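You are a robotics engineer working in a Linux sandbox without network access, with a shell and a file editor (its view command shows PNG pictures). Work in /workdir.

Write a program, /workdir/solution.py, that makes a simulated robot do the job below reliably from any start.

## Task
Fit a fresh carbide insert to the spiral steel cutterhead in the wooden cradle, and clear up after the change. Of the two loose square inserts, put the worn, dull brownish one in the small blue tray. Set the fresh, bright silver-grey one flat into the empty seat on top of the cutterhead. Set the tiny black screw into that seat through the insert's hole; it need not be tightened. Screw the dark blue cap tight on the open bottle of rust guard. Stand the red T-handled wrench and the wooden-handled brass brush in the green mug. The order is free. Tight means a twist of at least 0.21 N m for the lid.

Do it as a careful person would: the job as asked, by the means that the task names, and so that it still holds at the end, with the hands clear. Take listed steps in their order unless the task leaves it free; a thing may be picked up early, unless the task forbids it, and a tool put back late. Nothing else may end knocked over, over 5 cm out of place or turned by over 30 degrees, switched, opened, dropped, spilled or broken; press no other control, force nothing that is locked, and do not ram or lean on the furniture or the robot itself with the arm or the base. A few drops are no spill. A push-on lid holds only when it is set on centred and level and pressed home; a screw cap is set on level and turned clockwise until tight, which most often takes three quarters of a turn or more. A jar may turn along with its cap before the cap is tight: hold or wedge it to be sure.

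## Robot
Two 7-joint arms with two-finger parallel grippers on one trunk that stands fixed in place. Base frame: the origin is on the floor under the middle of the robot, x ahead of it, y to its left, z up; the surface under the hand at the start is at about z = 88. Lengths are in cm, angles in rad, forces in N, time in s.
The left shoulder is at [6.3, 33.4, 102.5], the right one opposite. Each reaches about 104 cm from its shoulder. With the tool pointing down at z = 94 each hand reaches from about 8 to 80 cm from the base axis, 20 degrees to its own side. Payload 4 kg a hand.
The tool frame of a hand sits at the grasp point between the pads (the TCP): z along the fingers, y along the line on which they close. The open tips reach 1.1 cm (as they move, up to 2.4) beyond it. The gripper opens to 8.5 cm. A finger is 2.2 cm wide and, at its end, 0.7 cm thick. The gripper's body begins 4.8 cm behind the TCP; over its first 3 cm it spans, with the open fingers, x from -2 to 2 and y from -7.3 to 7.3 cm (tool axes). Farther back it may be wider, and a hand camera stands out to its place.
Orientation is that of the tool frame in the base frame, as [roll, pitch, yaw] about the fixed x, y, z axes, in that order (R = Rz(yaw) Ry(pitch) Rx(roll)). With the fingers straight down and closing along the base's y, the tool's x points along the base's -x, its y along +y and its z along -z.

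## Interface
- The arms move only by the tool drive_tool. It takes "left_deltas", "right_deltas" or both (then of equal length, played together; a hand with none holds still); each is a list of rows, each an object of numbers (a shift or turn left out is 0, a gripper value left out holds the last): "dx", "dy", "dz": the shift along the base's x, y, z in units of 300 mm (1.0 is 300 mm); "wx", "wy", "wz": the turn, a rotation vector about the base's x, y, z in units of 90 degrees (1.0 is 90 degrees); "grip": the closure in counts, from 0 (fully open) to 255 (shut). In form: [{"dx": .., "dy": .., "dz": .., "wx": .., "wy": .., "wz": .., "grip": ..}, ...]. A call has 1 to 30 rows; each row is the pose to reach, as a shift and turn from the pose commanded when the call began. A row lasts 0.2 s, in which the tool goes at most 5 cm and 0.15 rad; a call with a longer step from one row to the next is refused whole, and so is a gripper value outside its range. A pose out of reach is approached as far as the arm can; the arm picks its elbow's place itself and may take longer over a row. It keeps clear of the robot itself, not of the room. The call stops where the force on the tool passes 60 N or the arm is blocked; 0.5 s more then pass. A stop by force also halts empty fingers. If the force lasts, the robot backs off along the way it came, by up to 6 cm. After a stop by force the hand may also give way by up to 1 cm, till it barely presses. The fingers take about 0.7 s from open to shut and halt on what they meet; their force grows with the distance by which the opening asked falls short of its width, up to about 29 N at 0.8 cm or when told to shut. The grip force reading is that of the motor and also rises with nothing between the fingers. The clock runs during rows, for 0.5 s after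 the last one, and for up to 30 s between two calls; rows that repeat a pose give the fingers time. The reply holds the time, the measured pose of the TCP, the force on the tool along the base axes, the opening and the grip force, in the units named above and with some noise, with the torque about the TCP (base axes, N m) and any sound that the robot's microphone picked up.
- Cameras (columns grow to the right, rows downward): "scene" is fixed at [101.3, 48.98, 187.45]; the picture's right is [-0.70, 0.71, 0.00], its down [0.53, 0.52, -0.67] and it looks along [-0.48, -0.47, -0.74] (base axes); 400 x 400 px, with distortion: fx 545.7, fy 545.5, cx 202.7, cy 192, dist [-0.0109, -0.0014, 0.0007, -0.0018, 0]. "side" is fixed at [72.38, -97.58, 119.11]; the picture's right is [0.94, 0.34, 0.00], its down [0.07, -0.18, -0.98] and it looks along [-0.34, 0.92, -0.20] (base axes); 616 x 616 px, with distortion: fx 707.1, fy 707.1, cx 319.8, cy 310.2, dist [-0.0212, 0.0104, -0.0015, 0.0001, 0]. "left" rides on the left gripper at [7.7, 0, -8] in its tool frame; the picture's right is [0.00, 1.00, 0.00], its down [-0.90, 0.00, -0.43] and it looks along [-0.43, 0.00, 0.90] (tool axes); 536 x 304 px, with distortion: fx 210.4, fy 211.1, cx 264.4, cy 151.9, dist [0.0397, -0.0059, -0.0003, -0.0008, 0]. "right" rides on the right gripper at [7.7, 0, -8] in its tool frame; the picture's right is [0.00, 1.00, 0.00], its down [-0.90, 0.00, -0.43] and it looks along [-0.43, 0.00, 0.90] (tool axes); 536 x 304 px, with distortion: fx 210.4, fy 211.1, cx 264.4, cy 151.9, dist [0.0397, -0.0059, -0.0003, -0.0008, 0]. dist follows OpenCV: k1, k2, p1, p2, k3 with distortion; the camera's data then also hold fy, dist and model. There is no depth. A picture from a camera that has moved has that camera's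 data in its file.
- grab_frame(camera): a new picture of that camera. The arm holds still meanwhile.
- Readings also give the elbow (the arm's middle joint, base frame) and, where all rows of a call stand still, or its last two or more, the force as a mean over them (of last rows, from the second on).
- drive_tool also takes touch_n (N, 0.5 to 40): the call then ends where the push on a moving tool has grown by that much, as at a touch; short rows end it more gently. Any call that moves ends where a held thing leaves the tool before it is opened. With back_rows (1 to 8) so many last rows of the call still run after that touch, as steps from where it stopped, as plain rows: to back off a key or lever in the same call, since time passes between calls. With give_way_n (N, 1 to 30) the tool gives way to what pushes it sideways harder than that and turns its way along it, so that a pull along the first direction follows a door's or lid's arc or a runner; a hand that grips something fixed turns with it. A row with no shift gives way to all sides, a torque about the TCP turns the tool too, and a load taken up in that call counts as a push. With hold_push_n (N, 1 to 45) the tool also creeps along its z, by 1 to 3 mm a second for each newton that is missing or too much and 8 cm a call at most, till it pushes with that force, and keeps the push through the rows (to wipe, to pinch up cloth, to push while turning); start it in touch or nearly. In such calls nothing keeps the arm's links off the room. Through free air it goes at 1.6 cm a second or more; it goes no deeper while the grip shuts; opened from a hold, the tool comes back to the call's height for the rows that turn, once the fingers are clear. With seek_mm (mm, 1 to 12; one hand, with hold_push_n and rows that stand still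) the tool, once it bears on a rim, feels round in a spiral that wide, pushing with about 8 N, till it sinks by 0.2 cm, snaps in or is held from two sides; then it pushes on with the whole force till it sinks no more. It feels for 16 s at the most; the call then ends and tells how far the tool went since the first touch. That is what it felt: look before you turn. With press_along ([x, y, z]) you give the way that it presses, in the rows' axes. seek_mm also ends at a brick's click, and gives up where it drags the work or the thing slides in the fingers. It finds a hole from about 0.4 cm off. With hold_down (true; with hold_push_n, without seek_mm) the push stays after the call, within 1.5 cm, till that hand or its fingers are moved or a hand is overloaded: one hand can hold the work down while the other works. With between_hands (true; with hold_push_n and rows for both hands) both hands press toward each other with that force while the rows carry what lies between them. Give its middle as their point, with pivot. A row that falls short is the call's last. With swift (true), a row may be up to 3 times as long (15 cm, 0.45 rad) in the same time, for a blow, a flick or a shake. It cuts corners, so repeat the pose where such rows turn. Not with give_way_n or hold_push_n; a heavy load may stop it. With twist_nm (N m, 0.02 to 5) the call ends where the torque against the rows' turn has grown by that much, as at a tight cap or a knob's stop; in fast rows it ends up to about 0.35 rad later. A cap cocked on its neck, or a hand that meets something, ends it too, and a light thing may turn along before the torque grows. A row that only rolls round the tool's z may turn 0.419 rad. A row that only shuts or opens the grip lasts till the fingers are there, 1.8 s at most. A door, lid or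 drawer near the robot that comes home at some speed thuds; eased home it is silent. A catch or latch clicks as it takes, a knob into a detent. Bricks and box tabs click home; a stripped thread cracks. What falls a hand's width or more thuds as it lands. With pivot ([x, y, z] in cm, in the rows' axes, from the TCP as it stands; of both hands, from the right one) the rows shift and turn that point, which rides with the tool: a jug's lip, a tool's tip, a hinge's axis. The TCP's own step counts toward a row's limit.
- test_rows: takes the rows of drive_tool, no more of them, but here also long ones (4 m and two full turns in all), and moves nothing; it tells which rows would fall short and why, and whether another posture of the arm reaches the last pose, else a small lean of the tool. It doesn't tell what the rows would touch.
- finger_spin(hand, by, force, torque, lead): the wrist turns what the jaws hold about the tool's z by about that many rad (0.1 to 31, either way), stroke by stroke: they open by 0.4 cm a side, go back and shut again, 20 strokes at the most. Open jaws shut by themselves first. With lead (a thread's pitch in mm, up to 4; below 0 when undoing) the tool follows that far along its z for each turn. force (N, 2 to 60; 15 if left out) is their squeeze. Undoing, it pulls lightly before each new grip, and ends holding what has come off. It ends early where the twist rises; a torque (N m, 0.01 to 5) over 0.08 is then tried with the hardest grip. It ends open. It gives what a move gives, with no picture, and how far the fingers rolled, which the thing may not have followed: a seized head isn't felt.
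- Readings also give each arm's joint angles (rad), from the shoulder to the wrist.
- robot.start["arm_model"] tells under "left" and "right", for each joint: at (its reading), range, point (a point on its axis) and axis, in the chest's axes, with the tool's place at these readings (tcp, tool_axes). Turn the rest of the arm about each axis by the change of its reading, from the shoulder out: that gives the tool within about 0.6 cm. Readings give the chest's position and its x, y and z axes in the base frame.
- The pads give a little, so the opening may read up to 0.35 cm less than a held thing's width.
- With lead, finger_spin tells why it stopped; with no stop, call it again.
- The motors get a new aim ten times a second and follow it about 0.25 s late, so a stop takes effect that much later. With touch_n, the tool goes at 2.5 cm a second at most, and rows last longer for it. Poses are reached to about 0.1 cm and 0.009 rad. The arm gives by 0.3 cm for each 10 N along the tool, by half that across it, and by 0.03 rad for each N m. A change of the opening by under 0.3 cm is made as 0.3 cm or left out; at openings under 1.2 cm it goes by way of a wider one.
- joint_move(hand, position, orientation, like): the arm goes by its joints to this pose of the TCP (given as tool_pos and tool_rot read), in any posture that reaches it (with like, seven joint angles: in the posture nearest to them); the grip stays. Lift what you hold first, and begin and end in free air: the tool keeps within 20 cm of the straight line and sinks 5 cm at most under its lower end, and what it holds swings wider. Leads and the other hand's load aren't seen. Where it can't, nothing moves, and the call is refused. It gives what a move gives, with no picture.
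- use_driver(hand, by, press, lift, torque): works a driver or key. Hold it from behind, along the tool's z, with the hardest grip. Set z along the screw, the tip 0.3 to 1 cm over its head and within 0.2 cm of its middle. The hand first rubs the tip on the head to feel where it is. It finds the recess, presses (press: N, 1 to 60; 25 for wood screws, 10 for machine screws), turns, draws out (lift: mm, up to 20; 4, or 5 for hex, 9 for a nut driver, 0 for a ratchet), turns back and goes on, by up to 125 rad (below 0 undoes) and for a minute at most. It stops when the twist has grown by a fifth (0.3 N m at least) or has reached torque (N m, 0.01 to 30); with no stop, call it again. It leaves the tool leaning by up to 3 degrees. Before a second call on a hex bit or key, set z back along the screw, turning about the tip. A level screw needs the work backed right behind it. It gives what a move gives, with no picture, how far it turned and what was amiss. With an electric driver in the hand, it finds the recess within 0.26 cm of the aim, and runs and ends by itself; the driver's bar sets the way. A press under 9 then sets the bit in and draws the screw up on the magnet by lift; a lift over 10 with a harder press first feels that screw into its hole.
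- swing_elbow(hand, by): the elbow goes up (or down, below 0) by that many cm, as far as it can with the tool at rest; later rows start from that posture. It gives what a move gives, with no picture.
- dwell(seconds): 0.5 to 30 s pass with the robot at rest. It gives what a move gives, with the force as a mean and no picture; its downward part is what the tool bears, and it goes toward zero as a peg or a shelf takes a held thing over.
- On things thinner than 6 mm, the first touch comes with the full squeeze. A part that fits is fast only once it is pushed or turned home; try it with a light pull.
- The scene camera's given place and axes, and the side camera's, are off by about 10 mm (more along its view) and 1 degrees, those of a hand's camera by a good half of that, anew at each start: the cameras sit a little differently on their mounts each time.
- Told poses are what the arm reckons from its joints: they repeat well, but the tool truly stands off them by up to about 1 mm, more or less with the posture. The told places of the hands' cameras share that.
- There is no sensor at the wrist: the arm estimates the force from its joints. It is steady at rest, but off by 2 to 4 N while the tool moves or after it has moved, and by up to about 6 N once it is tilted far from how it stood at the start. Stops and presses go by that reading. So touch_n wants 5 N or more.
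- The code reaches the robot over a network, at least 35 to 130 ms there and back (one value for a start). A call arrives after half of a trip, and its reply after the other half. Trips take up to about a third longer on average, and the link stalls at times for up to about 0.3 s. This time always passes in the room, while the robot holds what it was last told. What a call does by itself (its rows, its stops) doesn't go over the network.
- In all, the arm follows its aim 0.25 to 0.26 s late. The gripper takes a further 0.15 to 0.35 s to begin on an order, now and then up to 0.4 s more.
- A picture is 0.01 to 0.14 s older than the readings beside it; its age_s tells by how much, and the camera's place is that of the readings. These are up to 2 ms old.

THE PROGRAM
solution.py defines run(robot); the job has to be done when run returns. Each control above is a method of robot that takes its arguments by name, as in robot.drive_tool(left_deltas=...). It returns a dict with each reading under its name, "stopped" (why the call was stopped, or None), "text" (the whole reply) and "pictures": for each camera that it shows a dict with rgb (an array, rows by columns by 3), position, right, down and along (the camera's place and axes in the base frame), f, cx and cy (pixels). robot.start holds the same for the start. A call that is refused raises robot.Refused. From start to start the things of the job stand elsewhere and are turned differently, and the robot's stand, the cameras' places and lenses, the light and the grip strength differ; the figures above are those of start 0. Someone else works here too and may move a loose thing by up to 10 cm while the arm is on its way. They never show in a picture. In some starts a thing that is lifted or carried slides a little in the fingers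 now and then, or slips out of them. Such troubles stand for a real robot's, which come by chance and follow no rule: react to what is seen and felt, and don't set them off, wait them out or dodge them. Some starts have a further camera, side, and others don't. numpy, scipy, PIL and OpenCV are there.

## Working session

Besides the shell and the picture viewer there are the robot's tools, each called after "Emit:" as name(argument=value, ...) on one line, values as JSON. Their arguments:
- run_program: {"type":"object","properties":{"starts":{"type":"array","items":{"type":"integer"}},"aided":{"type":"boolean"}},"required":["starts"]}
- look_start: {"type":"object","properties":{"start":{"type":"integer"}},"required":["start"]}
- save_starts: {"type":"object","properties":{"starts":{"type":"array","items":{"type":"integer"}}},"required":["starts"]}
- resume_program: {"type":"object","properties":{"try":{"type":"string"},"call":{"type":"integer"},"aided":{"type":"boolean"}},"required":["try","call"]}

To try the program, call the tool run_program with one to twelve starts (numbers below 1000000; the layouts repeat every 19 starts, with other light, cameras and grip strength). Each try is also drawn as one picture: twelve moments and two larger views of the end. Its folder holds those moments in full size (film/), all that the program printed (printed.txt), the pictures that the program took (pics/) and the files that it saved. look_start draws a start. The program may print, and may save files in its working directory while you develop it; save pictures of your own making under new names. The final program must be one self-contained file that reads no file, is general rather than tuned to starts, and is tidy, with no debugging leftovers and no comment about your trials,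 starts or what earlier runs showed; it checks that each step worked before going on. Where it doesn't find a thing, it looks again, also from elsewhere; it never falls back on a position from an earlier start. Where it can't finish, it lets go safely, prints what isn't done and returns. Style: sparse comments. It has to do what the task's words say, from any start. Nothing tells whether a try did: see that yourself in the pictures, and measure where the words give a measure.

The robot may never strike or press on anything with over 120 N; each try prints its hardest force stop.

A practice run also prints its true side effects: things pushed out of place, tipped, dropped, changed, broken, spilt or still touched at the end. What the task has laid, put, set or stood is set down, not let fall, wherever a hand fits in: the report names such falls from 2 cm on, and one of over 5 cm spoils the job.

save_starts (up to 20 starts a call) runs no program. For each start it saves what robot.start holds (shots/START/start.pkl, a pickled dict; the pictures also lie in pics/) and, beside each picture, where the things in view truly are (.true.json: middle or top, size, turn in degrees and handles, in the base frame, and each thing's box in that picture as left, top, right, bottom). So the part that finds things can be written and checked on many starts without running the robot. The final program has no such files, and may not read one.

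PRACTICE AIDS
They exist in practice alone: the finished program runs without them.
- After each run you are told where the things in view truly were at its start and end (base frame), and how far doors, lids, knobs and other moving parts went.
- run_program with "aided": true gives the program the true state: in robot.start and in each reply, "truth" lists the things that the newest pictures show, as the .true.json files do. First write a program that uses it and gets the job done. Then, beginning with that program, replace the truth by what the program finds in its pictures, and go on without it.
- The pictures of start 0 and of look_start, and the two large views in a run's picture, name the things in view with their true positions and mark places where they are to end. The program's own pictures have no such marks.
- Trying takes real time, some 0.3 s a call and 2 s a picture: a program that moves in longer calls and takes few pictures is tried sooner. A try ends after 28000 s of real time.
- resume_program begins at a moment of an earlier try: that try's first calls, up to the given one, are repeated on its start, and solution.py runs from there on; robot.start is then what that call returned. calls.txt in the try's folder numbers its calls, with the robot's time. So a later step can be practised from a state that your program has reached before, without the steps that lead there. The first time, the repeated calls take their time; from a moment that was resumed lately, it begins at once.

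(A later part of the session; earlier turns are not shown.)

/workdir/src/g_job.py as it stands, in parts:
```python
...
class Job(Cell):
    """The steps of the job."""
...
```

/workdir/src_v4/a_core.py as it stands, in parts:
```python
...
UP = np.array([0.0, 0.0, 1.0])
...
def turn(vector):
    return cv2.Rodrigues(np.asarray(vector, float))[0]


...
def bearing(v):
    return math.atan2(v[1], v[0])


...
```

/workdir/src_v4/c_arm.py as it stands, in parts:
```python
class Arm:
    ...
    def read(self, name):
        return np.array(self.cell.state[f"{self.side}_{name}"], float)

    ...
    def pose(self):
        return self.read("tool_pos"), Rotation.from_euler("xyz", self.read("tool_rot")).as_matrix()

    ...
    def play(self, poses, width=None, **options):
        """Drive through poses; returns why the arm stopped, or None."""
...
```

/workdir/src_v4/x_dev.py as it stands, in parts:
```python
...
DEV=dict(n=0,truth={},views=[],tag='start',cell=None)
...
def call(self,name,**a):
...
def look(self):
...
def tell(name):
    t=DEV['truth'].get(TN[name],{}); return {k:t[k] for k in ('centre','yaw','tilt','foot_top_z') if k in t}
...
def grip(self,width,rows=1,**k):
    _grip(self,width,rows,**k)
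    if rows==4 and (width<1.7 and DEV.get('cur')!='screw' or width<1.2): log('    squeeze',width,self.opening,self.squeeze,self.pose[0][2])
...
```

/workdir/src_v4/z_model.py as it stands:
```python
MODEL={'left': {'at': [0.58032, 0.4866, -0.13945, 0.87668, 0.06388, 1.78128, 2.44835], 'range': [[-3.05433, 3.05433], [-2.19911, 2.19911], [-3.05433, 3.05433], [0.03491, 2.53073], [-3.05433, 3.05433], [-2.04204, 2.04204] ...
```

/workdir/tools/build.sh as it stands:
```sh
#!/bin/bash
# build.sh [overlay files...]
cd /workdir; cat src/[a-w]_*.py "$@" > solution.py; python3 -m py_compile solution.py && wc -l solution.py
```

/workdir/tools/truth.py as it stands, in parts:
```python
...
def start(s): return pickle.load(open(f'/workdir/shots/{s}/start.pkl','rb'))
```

View /workdir/view/a.png

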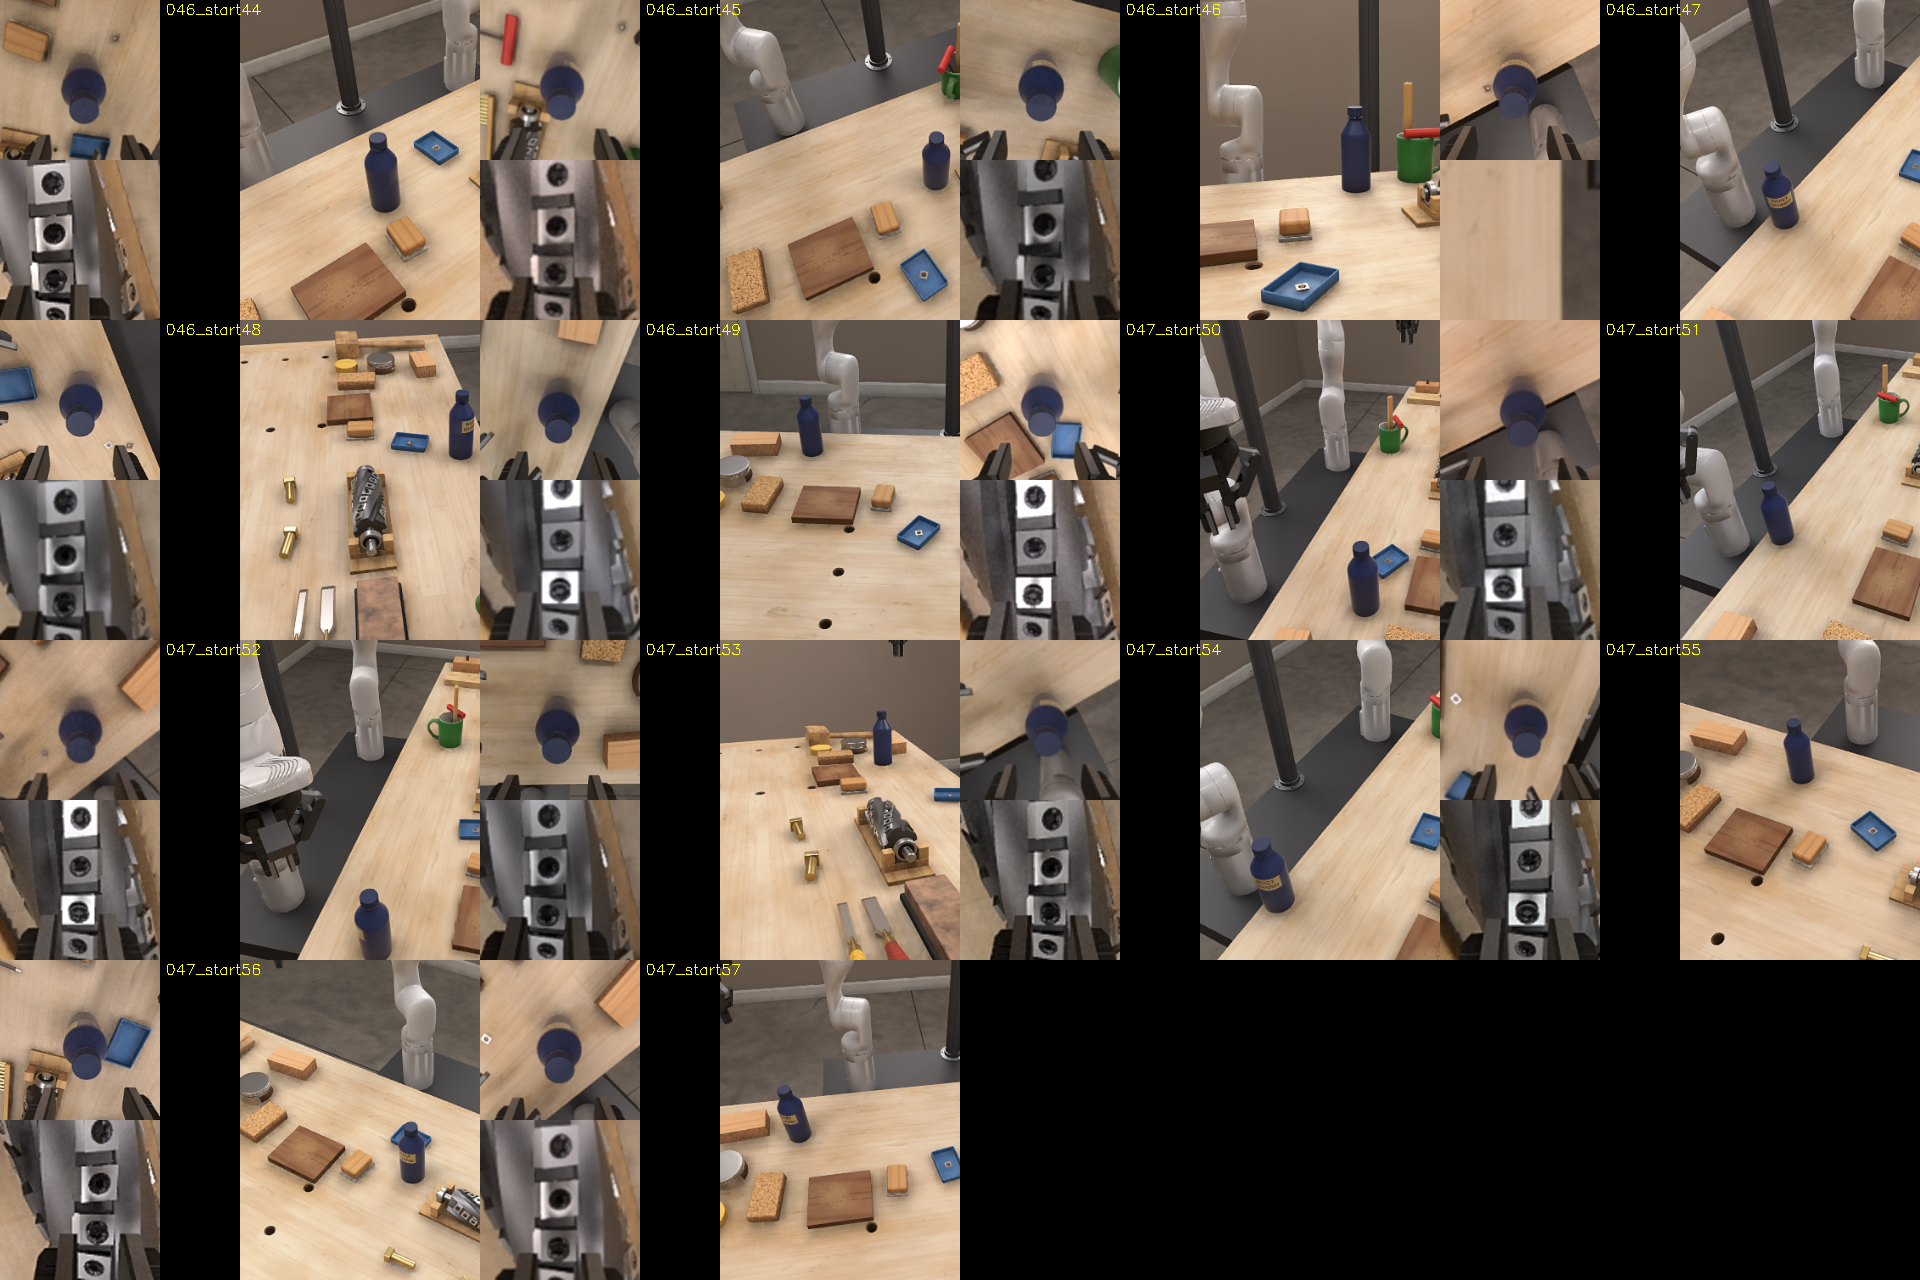

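```bash
cd /workdir; grep -E "plan cap|holding" runs/047_start53/log.txt | cut -c1-120; cat > src/z_exp3.py <<'E'
def run(robot):
    robot.start['arm_model']=MODEL
    robot.start['pictures']={s:robot.grab_frame(camera=s)['pictures'][s] for s in('left','right')}
    job=Job(robot); arm=max(job.arms,key=lambda a:a.pose[0][2]); DEV['cell']=job; DEV['cur']='x'
    print(arm.read('joint angles'),arm.read('ft_torque'))
    arm.grip(0.0,3)
    for k in range(9):
        job.call('dwell',seconds=0.6); arm.look(); arm.other.look()
        print(k,'hand yaw',round(math.degrees(bearing(arm.pose[1][:,0])),1),'tz',arm.read('ft_torque')[2],arm.other.read('ft_torque')[2],'lid',tell('cap')['yaw'],'bottle',tell('bottle')['yaw'],arm.squeeze)
        arm.play([(arm.pose[0],turn(-UP*0.035)@arm.pose[1])]*3)
E
tools/build.sh src/x_dev.py src/z_model.py src/z_exp3.py
```

```text
  plan cap right 1.14 True [ 30.2 -19.9  90.4] yaw 0 lean 0 cpu 0.64
  holding left #53 t 123.5 [ 39.6  -42.51  95.02] F [3.1 2.  2.9] open 5.72 33.7
1860 solution.py
```

Emit:
resume_program(try="047_start53", call=59, aided=true)

```text
start 53: the program ran to its end; ended at 197 s after 39 calls; force stops 0; side effects: rust spray is still touched; rust spray/cap is still touched; picture: runs/048_start53/film.png
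truly, at the start (base frame, cm): worn carbide insert middle [44.0, 1.8, 88.1], turned 38.0 degrees; insert tray middle [31.3, -8.2, 88.8], turned 159.0 degrees; carbide insert middle [41.7, 3.5, 88.1], turned 45.0 degrees; top insert seat top [52.9, 12.0, 95.2], turned -108.0 degrees; insert screw middle [40.4, -10.0, 88.4], turned 128.0 degrees; rust guard bottle middle [39.4, -42.6, 96.1], turned -51.0 degrees; star wrench middle [69.3, -19.4, 88.9], turned 65.0 degrees; mug top [38.8, 43.9, 88.7], turned 127.0 degrees; brass brush middle [61.1, 11.9, 88.9], turned -87.0 degrees; helical cutterhead middle [52.9, 13.0, 92.3], turned -90.0 degrees; lid middle [30.0, -20.0, 88.8], turned -90.0 degrees; cutterhead cradle middle [52.9, 12.0, 90.3], turned -90.0 degrees; polishing block middle [53.4, -21.0, 89.6], turned -5.0 degrees; mug middle [37.7, 45.3, 92.7], turned 127.0 degrees; walnut panel middle [55.9, -34.0, 88.9], turned -90.0 degrees; bench dog middle [68.4, 17.0, 89.1], turned -10.0 degrees
truly, at the end (base frame, cm): worn carbide insert middle [44.0, 1.8, 88.1], turned 38.0 degrees; insert tray middle [31.3, -8.2, 88.8], turned 159.0 degrees; carbide insert middle [41.7, 3.5, 88.1], turned 45.0 degrees; top insert seat top [52.9, 12.0, 95.2], turned -108.0 degrees; rust guard bottle middle [39.6, -42.7, 96.2], turned -52.0 degrees; star wrench middle [69.3, -19.4, 88.9], turned 65.0 degrees; mug top [38.8, 43.9, 88.7], turned 127.0 degrees; brass brush middle [61.1, 11.9, 88.9], turned -87.0 degrees; lid middle [39.6, -42.6, 103.9], turned -92.0 degrees; sanding block middle [53.4, -50.0, 89.5], turned -5.0 degrees; beech blank middle [32.4, -58.0, 90.0], turned -85.0 degrees; wax tin lid middle [45.4, -60.0, 91.6], turned -90.0 degrees; walnut panel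 middle [55.9, -34.0, 88.9], turned -90.0 degrees; wax tin middle [45.4, -60.0, 89.9], turned -90.0 degrees; polishing block middle [53.4, -21.0, 89.6], turned -5.0 degrees; beeswax puck middle [56.4, -62.0, 89.1], turned -90.0 degrees
[-0.063  0.099  0.237  1.717 -0.014  1.319  0.295] [0.15 0.06 0.04]
0 hand yaw -0.4 tz 0.03 -0.23 lid -89.0 bottle -51.0 34.2
1 hand yaw -1.6 tz 0.37 -0.67 lid -90.0 bottle -51.0 34.0
2 hand yaw -3.3 tz 0.55 -0.97 lid -92.0 bottle -52.0 34.3
3 hand yaw -5.4 tz 0.52 -0.92 lid -92.0 bottle -52.0 33.3
4 hand yaw -7.3 tz 0.53 -0.9 lid -91.0 bottle -52.0 33.7
5 hand yaw -9.4 tz 0.5 -0.85 lid -91.0 bottle -52.0 33.6
6 hand yaw -11.4 tz 0.57 -0.89 lid -91.0 bottle -52.0 33.3
7 hand yaw -13.0 tz 0.68 -0.89 lid -92.0 bottle -52.0 33.7
8 hand yaw -15.1 tz 0.8 -0.99 lid -92.0 bottle -52.0 34.1
```

```bash
cd /workdir; tools/build.sh src/x_dev.py
```

```text
1849 solution.py
```

Emit:
run_program(starts=[58,59,60,61,62,63,64,65,66,67,68,69])

```text
start 58: the program ran to its end; ended at 1572 s after 686 calls; force stops 0; side effects: none; picture: runs/049_start58/film.png
truly, at the start (base frame, cm): worn carbide insert middle [28.7, -27.8, 88.1], turned 154.0 degrees; insert tray middle [34.5, -3.0, 88.8], turned 115.0 degrees; carbide insert middle [29.6, -10.8, 88.1], turned 68.0 degrees; top insert seat top [52.9, 12.0, 95.2], turned -108.0 degrees; insert screw middle [28.8, 25.2, 88.4], turned -129.0 degrees; rust guard bottle middle [44.6, -24.7, 96.1], turned -12.0 degrees; star wrench middle [80.0, -13.2, 88.9], turned -78.0 degrees; mug top [38.2, 44.1, 88.7], turned 47.0 degrees; brass brush middle [61.1, 11.9, 88.9], turned -87.0 degrees; helical cutterhead middle [52.9, 13.0, 92.3], turned -90.0 degrees; lid middle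 [30.0, -20.0, 88.8], turned -90.0 degrees; cutterhead cradle middle [52.9, 12.0, 90.3], turned -90.0 degrees; polishing block middle [53.4, -21.0, 89.6], turned -5.0 degrees; mug middle [39.4, 45.4, 92.7], turned 47.0 degrees; walnut panel middle [55.9, -34.0, 88.9], turned -90.0 degrees; waterstone middle [52.4, 41.0, 89.8], turned -90.0 degrees
truly, at the end (base frame, cm): worn carbide insert middle [34.5, -3.0, 88.5], turned 25.0 degrees; insert tray middle [34.4, -3.0, 88.8], turned 115.0 degrees; carbide insert middle [53.0, 12.0, 95.4], turned 164.0 degrees; top insert seat top [52.9, 12.0, 95.2], turned -108.0 degrees; insert screw middle [52.9, 12.0, 95.5], turned -138.0 degrees; rust guard bottle middle [44.6, -24.6, 96.1], turned -11.0 degrees; star wrench middle [39.0, 44.2, 94.3], turned 17.0 degrees; mug top [38.2, 44.1, 88.7], turned 47.0 degrees; brass brush middle [58.3, 14.7, 89.3], turned -89.0 degrees; beech blank middle [32.4, -58.0, 90.0], turned -85.0 degrees; mug middle [39.4, 45.4, 92.7], turned 47.0 degrees; wax tin lid middle [45.4, -60.0, 91.6], turned -90.0 degrees; wax tin middle [45.4, -60.0, 89.9], turned -90.0 degrees; lid middle [44.6, -24.6, 103.9], turned -9.0 degrees; pine board middle [41.5, 79.0, 89.4], turned -90.0 degrees; sanding block middle [53.4, -50.0, 89.5], turned -5.0 degrees
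the brush slipped out
no way to get at the brush
no way to get at the brush
no way to get at the brush
no way to get at the brush
no way to get at the brush
no way to get at the brush
no way to get at the brush
not done: brush

start 59: the program ran to its end; ended at 501 s after 226 calls; force stops 0; side effects: none; picture: runs/049_start59/film.png
truly, at the start (base frame, cm): worn carbide insert middle [31.0, 19.6, 88.1], turned 140.0 degrees; insert tray middle [52.1, -3.2, 88.8], turned 179.0 degrees; carbide insert middle [39.9, -11.5, 88.1], turned 64.0 degrees; top insert seat top [52.9, 22.0, 95.2], turned -108.0 degrees; insert screw middle [50.4, 2.4, 88.4], turned 20.0 degrees; rust guard bottle middle [26.3, -17.6, 96.1], turned -30.0 degrees; star wrench middle [78.1, -0.1, 88.9], turned 164.0 degrees; mug top [32.8, 12.2, 88.7], turned -179.0 degrees; brass brush middle [61.1, 21.9, 88.9], turned -87.0 degrees; mug middle [31.0, 12.2, 92.7], turned -179.0 degrees; lid middle [30.0, -10.0, 88.8], turned -90.0 degrees; helical cutterhead middle [52.9, 23.0, 92.3], turned -90.0 degrees; polishing block middle [53.4, -11.0, 89.6], turned -5.0 degrees; cutterhead cradle middle [52.9, 22.0, 90.3], turned -90.0 degrees; walnut panel middle [55.9, -24.0, 88.9], turned -90.0 degrees; sanding block middle [53.4, -40.0, 89.5], turned -5.0 degrees
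truly, at the end (base frame, cm): worn carbide insert middle [52.1, -3.2, 88.5], turned 44.0 degrees; insert tray middle [52.1, -3.2, 88.8], turned 179.0 degrees; carbide insert middle [53.0, 22.0, 95.4], turned -18.0 degrees; top insert seat top [52.9, 22.0, 95.2], turned -108.0 degrees; insert screw middle [52.9, 22.0, 95.5], turned -5.0 degrees; rust guard bottle middle [26.3, -17.5, 96.1], turned -30.0 degrees; star wrench middle [33.4, 11.7, 94.3], turned -31.0 degrees; mug top [32.8, 12.2, 88.7], turned -179.0 degrees; brass brush middle [31.5, 12.8, 98.7], turned -5.0 degrees; beech blank middle [32.4, -48.0, 90.0], turned -85.0 degrees; wax tin lid middle [45.4, -50.0, 91.6], turned -90.0 degrees; wax tin middle [45.4, -50.0, 89.9], turned -90.0 degrees; wooden mallet middle [44.4, -66.0, 91.0], turned 2.0 degrees; waterstone middle [52.4, 51.0, 89.8], turned -90.0 degrees; beeswax puck middle [56.4, -52.0, 89.1], turned -90.0 degrees; lid middle [26.3, -17.5, 103.9], turned -66.0 degrees
all done

start 60: the program ran to its end; ended at 495 s after 225 calls; force stops 0; side effects: none; picture: runs/049_start60/film.png
truly, at the start (base frame, cm): worn carbide insert middle [37.2, -33.9, 88.1], turned -165.0 degrees; insert tray middle [48.5, -15.0, 88.8], turned -1.0 degrees; carbide insert middle [46.1, -25.9, 88.1], turned 54.0 degrees; top insert seat top [52.9, 7.0, 95.2], turned -108.0 degrees; insert screw middle [44.0, 15.2, 88.4], turned 19.0 degrees; rust guard bottle middle [37.3, -47.3, 96.1], turned -96.0 degrees; star wrench middle [76.0, -16.7, 88.9], turned -111.0 degrees; mug top [34.3, 27.4, 88.7], turned -98.0 degrees; brass brush middle [61.1, 6.9, 88.9], turned -87.0 degrees; helical cutterhead middle [52.9, 8.0, 92.3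], turned -90.0 degrees; polishing block middle [53.4, -26.0, 89.6], turned -5.0 degrees; mug middle [34.1, 25.6, 92.7], turned -98.0 degrees; walnut panel middle [55.9, -39.0, 88.9], turned -90.0 degrees; lid middle [30.0, -25.0, 88.8], turned -90.0 degrees; cutterhead cradle middle [52.9, 7.0, 90.3], turned -90.0 degrees; sanding block middle [53.4, -55.0, 89.5], turned -5.0 degrees
truly, at the end (base frame, cm): worn carbide insert middle [48.5, -15.1, 88.5], turned 180.0 degrees; insert tray middle [48.5, -15.0, 88.8], turned -1.0 degrees; carbide insert middle [52.9, 7.0, 95.4], turned 162.0 degrees; top insert seat top [52.9, 7.0, 95.2], turned -108.0 degrees; insert screw middle [52.9, 7.0, 95.5], turned 97.0 degrees; rust guard bottle middle [37.2, -47.3, 96.1], turned -97.0 degrees; star wrench middle [33.8, 27.9, 94.3], turned 135.0 degrees; mug top [34.3, 27.4, 88.7], turned -98.0 degrees; brass brush middle [35.3, 26.5, 98.7], turned 148.0 degrees; lid middle [37.2, -47.3, 103.8], turned -90.0 degrees; beech blank middle [32.4, -63.0, 90.0], turned -85.0 degrees; wax tin lid middle [45.4, -65.0, 91.6], turned -90.0 degrees; wax tin middle [45.4, -65.0, 89.9], turned -90.0 degrees; pine board middle [41.5, 74.0, 89.4], turned -90.0 degrees; sanding block middle [53.4, -55.0, 89.5], turned -5.0 degrees; low-angle block plane middle [58.4, 63.5, 90.6], turned -86.0 degrees
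the wrench slipped out
all done

start 61: the program ran to its end; ended at 518 s after 223 calls; force stops 0; side effects: none; picture: runs/049_start61/film.png
truly, at the start (base frame, cm): worn carbide insert middle [33.7, 5.4, 88.1], turned 66.0 degrees; insert tray middle [24.9, 3.7, 88.8], turned -116.0 degrees; carbide insert middle [40.5, -26.4, 88.1], turned -25.0 degrees; top insert seat top [47.9, 17.0, 95.2], turned -108.0 degrees; insert screw middle [32.3, 20.2, 88.4], turned 158.0 degrees; rust guard bottle middle [22.4, -30.3, 96.1], turned 144.0 degrees; star wrench middle [70.5, -6.0, 88.9], turned -12.0 degrees; mug top [30.0, 48.2, 88.7], turned 65.0 degrees; brass brush middle [56.1, 16.9, 88.9], turned -87.0 degrees; helical cutterhead middle [47.9, 18.0, 92.3], turned -90.0 degrees; cutterhead cradle middle [47.9, 17.0, 90.3], turned -90.0 degrees; lid middle [25.0, -15.0, 88.8], turned -90.0 degrees; polishing block middle [48.4, -16.0, 89.6], turned -5.0 degrees; bench dog middle [63.4, 22.0, 89.1], turned -10.0 degrees; waterstone middle [47.4, 46.0, 89.8], turned -90.0 degrees; mug middle [30.8, 49.8, 92.7], turned 65.0 degrees
truly, at the end (base frame, cm): worn carbide insert middle [24.9, 3.7, 88.5], turned 154.0 degrees; insert tray middle [24.9, 3.7, 88.8], turned -116.0 degrees; carbide insert middle [48.0, 17.0, 95.4], turned -17.0 degrees; top insert seat top [47.9, 17.0, 95.2], turned -108.0 degrees; insert screw middle [47.9, 17.0, 95.5], turned 36.0 degrees; rust guard bottle middle [22.4, -30.2, 96.1], turned 144.0 degrees; star wrench middle [30.8, 48.5, 94.3], turned 15.0 degrees; mug top [30.0, 48.2, 88.7], turned 65.0 degrees; brass brush middle [28.4, 48.5, 98.7], turned 52.0 degrees; mug middle [30.8, 49.8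, 92.7], turned 65.0 degrees; wax tin lid middle [40.4, -55.0, 91.6], turned -90.0 degrees; beech blank middle [27.4, -53.0, 90.0], turned -85.0 degrees; lid middle [22.4, -30.2, 103.9], turned 0.0 degrees; wax tin middle [40.4, -55.0, 89.9], turned -90.0 degrees; wooden mallet middle [39.4, -71.0, 91.0], turned 2.0 degrees; waterstone middle [47.4, 46.0, 89.8], turned -90.0 degrees
all done

start 62: the program ran to its end; ended at 507 s after 231 calls; force stops 0; side effects: none; picture: runs/049_start62/film.png
truly, at the start (base frame, cm): worn carbide insert middle [41.7, -23.2, 88.1], turned 82.0 degrees; insert tray middle [43.5, -13.9, 88.8], turned -86.0 degrees; carbide insert middle [58.0, -17.4, 88.1], turned 152.0 degrees; top insert seat top [52.9, 2.0, 95.2], turned -108.0 degrees; insert screw middle [34.3, -30.5, 88.4], turned 27.0 degrees; rust guard bottle middle [33.7, -40.1, 96.1], turned 55.0 degrees; star wrench middle [72.7, -23.3, 88.9], turned 159.0 degrees; mug top [28.2, 32.4, 88.7], turned -11.0 degrees; brass brush middle [61.1, 1.9, 88.9], turned -87.0 degrees; helical cutterhead middle [52.9, 3.0, 92.3], turned -90.0 degrees; cutterhead cradle middle [52.9, 2.0, 90.3], turned -90.0 degrees; lid middle [30.0, -30.0, 88.8], turned -90.0 degrees; bench dog middle [68.4, 6.9, 89.1], turned -10.0 degrees; polishing block middle [53.4, -31.0, 89.6], turned -5.0 degrees; bench dog middle [69.2, -9.1, 89.1], turned 5.0 degrees; waterstone middle [52.4, 31.0, 89.8], turned -90.0 degrees
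truly, at the end (base frame, cm): worn carbide insert middle [43.5, -13.9, 88.5], turned -86.0 degrees; insert tray middle [43.5, -13.9, 88.8], turned -86.0 degrees; carbide insert middle [52.9, 2.0, 95.4], turned -108.0 degrees; top insert seat top [52.9, 2.0, 95.2], turned -108.0 degrees; insert screw middle [52.9, 2.0, 95.5], turned -137.0 degrees; rust guard bottle middle [33.6, -40.2, 96.1], turned 56.0 degrees; star wrench middle [27.5, 32.2, 94.3], turned -166.0 degrees; mug top [28.2, 32.4, 88.7], turned -11.0 degrees; brass brush middle [30.5, 31.7, 98.6], turned 149.0 degrees; lid middle [33.6, -40.2, 103.9], turned -88.0 degrees; beech blank middle [32.4, -68.0, 90.0], turned -85.0 degrees; pine board middle [41.5, 69.0, 89.4], turned -90.0 degrees; mug middle [30.0, 32.1, 92.7], turned -11.0 degrees; walnut peg middle [33.5, 84.0, 92.2], slid to 0.0 (shut 0.0, open 2.0); sanding block middle [53.4, -60.0, 89.5], turned -5.0 degrees; pegged joint middle [33.5, 84.0, 90.2], turned -90.0 degrees
truly, parts that move: walnut peg slides from 0 (shut) to 20 (open) mm: 0 at the start, 0 to 0 on the way, 0 at the end
all done

start 63: the program ran to its end; ended at 473 s after 208 calls; force stops 0; side effects: none; picture: runs/049_start63/film.png
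truly, at the start (base frame, cm): worn carbide insert middle [39.3, -25.0, 88.1], turned -77.0 degrees; insert tray middle [37.5, -1.6, 88.8], turned -176.0 degrees; carbide insert middle [38.4, -9.9, 88.1], turned 54.0 degrees; top insert seat top [52.9, 12.0, 95.2], turned -108.0 degrees; insert screw middle [44.9, 1.2, 88.4], turned -106.0 degrees; rust guard bottle middle [43.2, -18.6, 96.1], turned 169.0 degrees; star wrench middle [68.8, -8.9, 88.9], turned -93.0 degrees; mug top [31.4, 28.2, 88.7], turned -21.0 degrees; brass brush middle [61.1, 11.9, 88.9], turned -87.0 degrees; polishing block middle [53.4, -21.0, 89.6], turned -5.0 degrees; lid middle [30.0, -20.0, 88.8], turned -90.0 degrees; helical cutterhead middle [52.9, 13.0, 92.3], turned -90.0 degrees; mug middle [33.1, 27.5, 92.7], turned -21.0 degrees; walnut panel middle [55.9, -34.0, 88.9], turned -90.0 degrees; cutterhead cradle middle [52.9, 12.0, 90.3], turned -90.0 degrees; sanding block middle [53.4, -50.0, 89.5], turned -5.0 degrees
truly, at the end (base frame, cm): worn carbide insert middle [37.3, -1.6, 88.5], turned 5.0 degrees; insert tray middle [37.5, -1.6, 88.8], turned -176.0 degrees; carbide insert middle [53.0, 12.0, 95.4], turned 72.0 degrees; top insert seat top [53.0, 12.0, 95.2], turned -108.0 degrees; insert screw middle [53.0, 12.0, 95.5], turned 143.0 degrees; rust guard bottle middle [43.0, -18.6, 96.1], turned 169.0 degrees; star wrench middle [31.2, 29.1, 94.3], turned 105.0 degrees; mug top [31.4, 28.2, 88.7], turned -21.0 degrees; brass brush middle [31.3, 26.8, 98.7], turned 25.0 degrees; beech blank middle [32.4, -58.0, 90.0], turned -85.0 degrees; wax tin lid middle [45.4, -60.0, 91.6], turned -90.0 degrees; wax tin middle [45.4, -60.0, 89.9], turned -90.0 degrees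; sanding block middle [53.4, -50.0, 89.5], turned -5.0 degrees; mug middle [33.1, 27.5, 92.7], turned -21.0 degrees; wooden mallet middle [44.4, -76.0, 91.0], turned 2.0 degrees; beeswax puck middle [56.4, -62.0, 89.1], turned -90.0 degrees
all done

start 64: the program ran to its end; ended at 485 s after 233 calls; force stops 0; side effects: none; picture: runs/049_start64/film.png
truly, at the start (base frame, cm): worn carbide insert middle [41.1, -16.0, 88.1], turned 37.0 degrees; insert tray middle [67.3, -18.7, 88.8], turned -171.0 degrees; carbide insert middle [31.8, -25.5, 88.1], turned 105.0 degrees; top insert seat top [52.9, 12.0, 95.2], turned -108.0 degrees; insert screw middle [27.4, 20.0, 88.4], turned -58.0 degrees; rust guard bottle middle [49.2, -7.0, 96.1], turned -75.0 degrees; star wrench middle [63.9, -9.0, 88.9], turned -90.0 degrees; mug top [26.9, 10.0, 88.7], turned -43.0 degrees; brass brush middle [61.1, 11.9, 88.9], turned -87.0 degrees; polishing block middle [53.4, -21.0, 89.6], turned -5.0 degrees; lid middle [30.0, -20.0, 88.8], turned -90.0 degrees; mug middle [28.2, 8.8, 92.7], turned -43.0 degrees; helical cutterhead middle [52.9, 13.0, 92.3], turned -90.0 degrees; walnut panel middle [55.9, -34.0, 88.9], turned -90.0 degrees; cutterhead cradle middle [52.9, 12.0, 90.3], turned -90.0 degrees; bench dog middle [69.2, 0.9, 89.1], turned 5.0 degrees
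truly, at the end (base frame, cm): worn carbide insert middle [67.3, -18.6, 88.5], turned -172.0 degrees; insert tray middle [67.3, -18.7, 88.8], turned -171.0 degrees; carbide insert middle [53.0, 12.0, 95.4], turned 162.0 degrees; top insert seat top [52.9, 12.0, 95.2], turned -108.0 degrees; insert screw middle [52.9, 12.0, 95.5], turned -85.0 degrees; rust guard bottle middle [49.2, -7.1, 96.1], turned -75.0 degrees; star wrench middle [27.3, 9.4, 94.3], turned -46.0 degrees; mug top [26.9, 10.0, 88.7], turned -43.0 degrees; brass brush middle [25.4, 11.8, 98.6], turned -17.0 degrees; beech blank middle [32.4, -58.0, 90.0], turned -85.0 degrees; wax tin lid middle [45.4, -60.0, 91.6], turned -90.0 degrees; wax tin middle [45.4, -60.0, 89.9], turned -90.0 degrees; pine board middle [41.5, 79.0, 89.4], turned -90.0 degrees; sanding block middle [53.4, -50.0, 89.5], turned -5.0 degrees; wooden mallet middle [44.4, -76.0, 91.0], turned 2.0 degrees; beeswax puck middle [56.4, -62.0, 89.1], turned -90.0 degrees
all done

start 65: the program ran to its end; ended at 459 s after 206 calls; force stops 0; side effects: none; picture: runs/049_start65/film.png
truly, at the start (base frame, cm): worn carbide insert middle [26.6, -34.0, 88.1], turned 68.0 degrees; insert tray middle [67.3, -27.3, 88.8], turned -40.0 degrees; carbide insert middle [40.8, -31.0, 88.1], turned 167.0 degrees; top insert seat top [47.9, 7.0, 95.2], turned -108.0 degrees; insert screw middle [37.0, -9.1, 88.4], turned 66.0 degrees; rust guard bottle middle [28.9, -11.7, 96.1], turned -124.0 degrees; star wrench middle [77.7, -3.2, 88.9], turned -69.0 degrees; mug top [25.3, 2.0, 88.7], turned 80.0 degrees; brass brush middle [56.1, 6.9, 88.9], turned -87.0 degrees; helical cutterhead middle [47.9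, 8.0, 92.3], turned -90.0 degrees; mug middle [25.6, 3.8, 92.7], turned 80.0 degrees; cutterhead cradle middle [47.9, 7.0, 90.3], turned -90.0 degrees; polishing block middle [48.4, -26.0, 89.6], turned -5.0 degrees; lid middle [25.0, -25.0, 88.8], turned -90.0 degrees; walnut panel middle [50.9, -39.0, 88.9], turned -90.0 degrees; bench dog middle [63.4, 12.0, 89.1], turned -10.0 degrees
truly, at the end (base frame, cm): worn carbide insert middle [67.4, -27.2, 88.5], turned -129.0 degrees; insert tray middle [67.3, -27.3, 88.8], turned -40.0 degrees; carbide insert middle [48.0, 7.0, 95.4], turned 166.0 degrees; top insert seat top [47.9, 7.0, 95.2], turned -108.0 degrees; insert screw middle [47.9, 7.0, 95.5], turned -97.0 degrees; rust guard bottle middle [29.0, -11.6, 96.1], turned -125.0 degrees; star wrench middle [25.4, 2.8, 94.6], turned 89.0 degrees; mug top [25.3, 2.0, 88.7], turned 80.0 degrees; brass brush middle [24.6, 0.7, 98.7], turned -39.0 degrees; beech blank middle [27.4, -63.0, 90.0], turned -85.0 degrees; wax tin lid middle [40.4, -65.0, 91.6], turned -90.0 degrees; wax tin middle [40.4, -65.0, 89.9], turned -90.0 degrees; pine board middle [36.4, 74.0, 89.4], turned -90.0 degrees; sanding block middle [48.4, -55.0, 89.5], turned -5.0 degrees; beeswax puck middle [51.4, -67.0, 89.1], turned -90.0 degrees; waterstone middle [47.4, 36.0, 89.8], turned -90.0 degrees
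all done

start 66: the program ran to its end; ended at 1051 s after 557 calls; force stops 0; side effects: none; picture: runs/049_start66/film.png
truly, at the start (base frame, cm): worn carbide insert middle [25.4, -27.8, 88.1], turned 76.0 degrees; insert tray middle [43.6, -7.6, 88.8], turned 96.0 degrees; carbide insert middle [51.4, -9.6, 88.1], turned -1.0 degrees; top insert seat top [52.9, 7.0, 95.2], turned -108.0 degrees; insert screw middle [36.2, -16.3, 88.4], turned -99.0 degrees; rust guard bottle middle [26.1, -34.7, 96.1], turned 32.0 degrees; star wrench middle [70.7, -24.1, 88.9], turned 44.0 degrees; mug top [39.3, 27.3, 88.7], turned 123.0 degrees; brass brush middle [61.1, 6.9, 88.9], turned -87.0 degrees; helical cutterhead middle [52.9, 8.0, 92.3], turned -90.0 degrees; cutterhead cradle middle [52.9, 7.0, 90.3], turned -90.0 degrees; lid middle [30.0, -25.0, 88.8], turned -90.0 degrees; mug middle [38.3, 28.8, 92.7], turned 123.0 degrees; bench dog middle [69.2, -4.1, 89.1], turned 5.0 degrees; bench dog middle [68.4, 11.9, 89.1], turned -10.0 degrees; polishing block middle [53.4, -26.0, 89.6], turned -5.0 degrees
truly, at the end (base frame, cm): worn carbide insert middle [44.3, -2.1, 88.5], turned 51.0 degrees; insert tray middle [44.4, -1.9, 88.8], turned 96.0 degrees; carbide insert middle [53.0, 7.0, 95.4], turned -108.0 degrees; top insert seat top [52.9, 7.0, 95.2], turned -108.0 degrees; rust guard bottle middle [25.9, -34.6, 96.1], turned 32.0 degrees; star wrench middle [39.3, 27.7, 94.7], turned 110.0 degrees; mug top [39.3, 27.3, 88.7], turned 124.0 degrees; brass brush middle [36.6, 25.4, 98.2], turned 20.0 degrees; lid middle [25.9, -34.6, 103.8], turned 0.0 degrees; beech blank middle [32.4, -63.0, 90.0], turned -85.0 degrees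; wax tin lid middle [45.4, -65.0, 91.6], turned -90.0 degrees; wax tin middle [45.4, -65.0, 89.9], turned -90.0 degrees; pine board middle [41.5, 74.0, 89.4], turned -90.0 degrees; sanding block middle [53.4, -55.0, 89.5], turned -5.0 degrees; low-angle block plane middle [58.4, 63.5, 90.6], turned -86.0 degrees; mug middle [38.3, 28.8, 92.7], turned 124.0 degrees
truly, parts that move: walnut peg slides from 0 (shut) to 20 (open) mm: 0 at the start, 0 to 0 on the way, 0 at the end
the fresh slipped out
the fresh slipped out
the fresh slipped out
the screw is not where it was set
the screw is nowhere to be seen
the brush slipped out
the brush slipped out
no way to stand the brush in the mug
the brush slipped out
no way to stand the brush in the mug
not done: screw

start 67: the program ran to its end; ended at 528 s after 246 calls; force stops 0; side effects: none; picture: runs/049_start67/film.png
truly, at the start (base frame, cm): worn carbide insert middle [21.6, 8.5, 88.1], turned 53.0 degrees; insert tray middle [36.6, -14.5, 88.8], turned -20.0 degrees; carbide insert middle [25.7, 6.1, 88.1], turned 17.0 degrees; top insert seat top [47.9, 12.0, 95.2], turned -108.0 degrees; insert screw middle [27.6, 14.7, 88.4], turned 175.0 degrees; rust guard bottle middle [25.1, -8.3, 96.1], turned -158.0 degrees; star wrench middle [60.0, -13.4, 88.9], turned 13.0 degrees; mug top [25.4, 41.4, 88.7], turned -8.0 degrees; brass brush middle [56.1, 11.9, 88.9], turned -87.0 degrees; helical cutterhead middle [47.9, 13.0, 92.3], turned -90.0 degrees; cutterhead cradle middle [47.9, 12.0, 90.3], turned -90.0 degrees; lid middle [25.0, -20.0, 88.8], turned -90.0 degrees; mug middle [27.2, 41.1, 92.7], turned -8.0 degrees; waterstone middle [47.4, 41.0, 89.8], turned -90.0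 degrees; polishing block middle [48.4, -21.0, 89.6], turned -5.0 degrees; bench dog middle [63.4, 16.9, 89.1], turned -10.0 degrees
truly, at the end (base frame, cm): worn carbide insert middle [36.6, -14.5, 88.5], turned -110.0 degrees; insert tray middle [36.6, -14.5, 88.8], turned -20.0 degrees; carbide insert middle [47.9, 12.0, 95.4], turned 72.0 degrees; top insert seat top [47.9, 12.0, 95.2], turned -108.0 degrees; insert screw middle [47.9, 12.0, 95.5], turned -145.0 degrees; rust guard bottle middle [25.0, -8.4, 96.1], turned -157.0 degrees; star wrench middle [24.9, 41.8, 94.3], turned 150.0 degrees; mug top [25.4, 41.4, 88.7], turned -8.0 degrees; brass brush middle [26.6, 40.4, 98.7], turned 76.0 degrees; wax tin lid middle [40.4, -60.0, 91.6], turned -90.0 degrees; beech blank middle [27.4, -58.0, 90.0], turned -85.0 degrees; mug middle [27.2, 41.2, 92.7], turned -8.0 degrees; wax tin middle [40.4, -60.0, 89.9], turned -90.0 degrees; sanding block middle [48.4, -50.0, 89.5], turned -5.0 degrees; beeswax puck middle [51.4, -62.0, 89.1], turned -90.0 degrees; wooden mallet middle [39.4, -76.0, 91.0], turned 2.0 degrees
the wrench slipped out
the wrench slipped out
all done

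start 68: the program ran to its end; ended at 489 s after 222 calls; force stops 0; side effects: rust spray tipped; rust spray was pushed out of place; picture: runs/049_start68/film.png
truly, at the start (base frame, cm): worn carbide insert middle [39.8, -5.7, 88.1], turned -79.0 degrees; insert tray middle [59.5, -6.9, 88.8], turned 148.0 degrees; carbide insert middle [41.0, -9.5, 88.1], turned 176.0 degrees; top insert seat top [47.9, 17.0, 95.2], turned -108.0 degrees; insert screw middle [48.4, -4.0, 88.4], turned 1.0 degrees; rust guard bottle middle [27.4, -37.8, 96.1], turned -112.0 degrees; star wrench middle [76.7, -12.3, 88.9], turned -73.0 degrees; mug top [32.2, 33.7, 88.7], turned -110.0 degrees; brass brush middle [56.1, 16.9, 88.9], turned -87.0 degrees; helical cutterhead middle [47.9, 18.0, 92.3], turned -90.0 degrees; polishing block middle [48.4, -16.0, 89.6], turned -5.0 degrees; walnut panel middle [50.9, -29.0, 88.9], turned -90.0 degrees; cutterhead cradle middle [47.9, 17.0, 90.3], turned -90.0 degrees; lid middle [25.0, -15.0, 88.8], turned -90.0 degrees; mug middle [31.6, 32.0, 92.7], turned -110.0 degrees; sanding block middle [48.4, -45.0, 89.5], turned -5.0 degrees
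truly, at the end (base frame, cm): worn carbide insert middle [59.6, -7.0, 88.5], turned 103.0 degrees; insert tray middle [59.6, -6.9, 88.8], turned 148.0 degrees; carbide insert middle [48.0, 17.0, 95.4], turned 166.0 degrees; top insert seat top [47.9, 17.0, 95.2], turned -108.0 degrees; rust guard bottle middle [40.7, -40.7, 90.9], turned -9.0 degrees; star wrench middle [31.5, 33.4, 94.3], turned -167.0 degrees; mug top [32.2, 33.7, 88.7], turned -109.0 degrees; brass brush middle [33.7, 33.1, 98.7], turned -173.0 degrees; wax tin lid middle [40.4, -55.0, 91.6], turned -90.0 degrees; beech blank middle [27.4, -53.0, 90.0], turned -85.0 degrees; lid middle [39.4, -48.3, 90.9], turned -9.0 degrees; wax tin middle [40.4, -55.0, 89.9], turned -90.0 degrees; wooden mallet middle [39.4, -71.0, 91.0], turned 2.0 degrees; waterstone middle [47.4, 46.0, 89.8], turned -90.0 degrees; mug middle [31.6, 32.0, 92.7], turned -109.0 degrees; beeswax puck middle [51.4, -57.0, 89.1], turned -90.0 degrees
all done

start 69: the program ran to its end; ended at 507 s after 224 calls; force stops 0; side effects: none; picture: runs/049_start69/film.png
truly, at the start (base frame, cm): worn carbide insert middle [26.7, -10.4, 88.1], turned 45.0 degrees; insert tray middle [43.4, -29.2, 88.8], turned -123.0 degrees; carbide insert middle [50.5, -8.4, 88.1], turned 64.0 degrees; top insert seat top [52.9, 12.0, 95.2], turned -108.0 degrees; insert screw middle [42.9, -14.9, 88.4], turned 164.0 degrees; rust guard bottle middle [41.9, -41.7, 96.1], turned 177.0 degrees; star wrench middle [78.1, -21.3, 88.9], turned -91.0 degrees; mug top [30.1, 26.3, 88.7], turned 41.0 degrees; brass brush middle [61.1, 11.9, 88.9], turned -87.0 degrees; helical cutterhead middle [52.9, 13.0, 92.3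], turned -90.0 degrees; cutterhead cradle middle [52.9, 12.0, 90.3], turned -90.0 degrees; mug middle [31.5, 27.5, 92.7], turned 41.0 degrees; lid middle [30.0, -20.0, 88.8], turned -90.0 degrees; polishing block middle [53.4, -21.0, 89.6], turned -5.0 degrees; bench dog middle [69.2, 0.9, 89.1], turned 5.0 degrees; bench dog middle [68.4, 16.9, 89.1], turned -10.0 degrees
truly, at the end (base frame, cm): worn carbide insert middle [43.5, -29.3, 88.5], turned 57.0 degrees; insert tray middle [43.4, -29.2, 88.8], turned -123.0 degrees; carbide insert middle [53.0, 12.0, 95.4], turned 159.0 degrees; top insert seat top [52.9, 12.0, 95.2], turned -108.0 degrees; rust guard bottle middle [42.0, -41.7, 96.1], turned 179.0 degrees; star wrench middle [29.8, 27.0, 94.3], turned 119.0 degrees; mug top [30.1, 26.3, 88.7], turned 41.0 degrees; brass brush middle [30.9, 25.1, 98.7], turned 6.0 degrees; lid middle [42.0, -41.7, 103.8], turned 1.0 degrees; beech blank middle [32.4, -58.0, 90.0], turned -85.0 degrees; wax tin lid middle [45.4, -60.0, 91.6], turned -90.0 degrees; wax tin middle [45.4, -60.0, 89.9], turned -90.0 degrees; sanding block middle [53.4, -50.0, 89.5], turned -5.0 degrees; wooden mallet middle [44.4, -76.0, 91.0], turned 2.0 degrees; beeswax puck middle [56.4, -62.0, 89.1], turned -90.0 degrees; waterstone middle [52.4, 41.0, 89.8], turned -90.0 degrees
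all done
```

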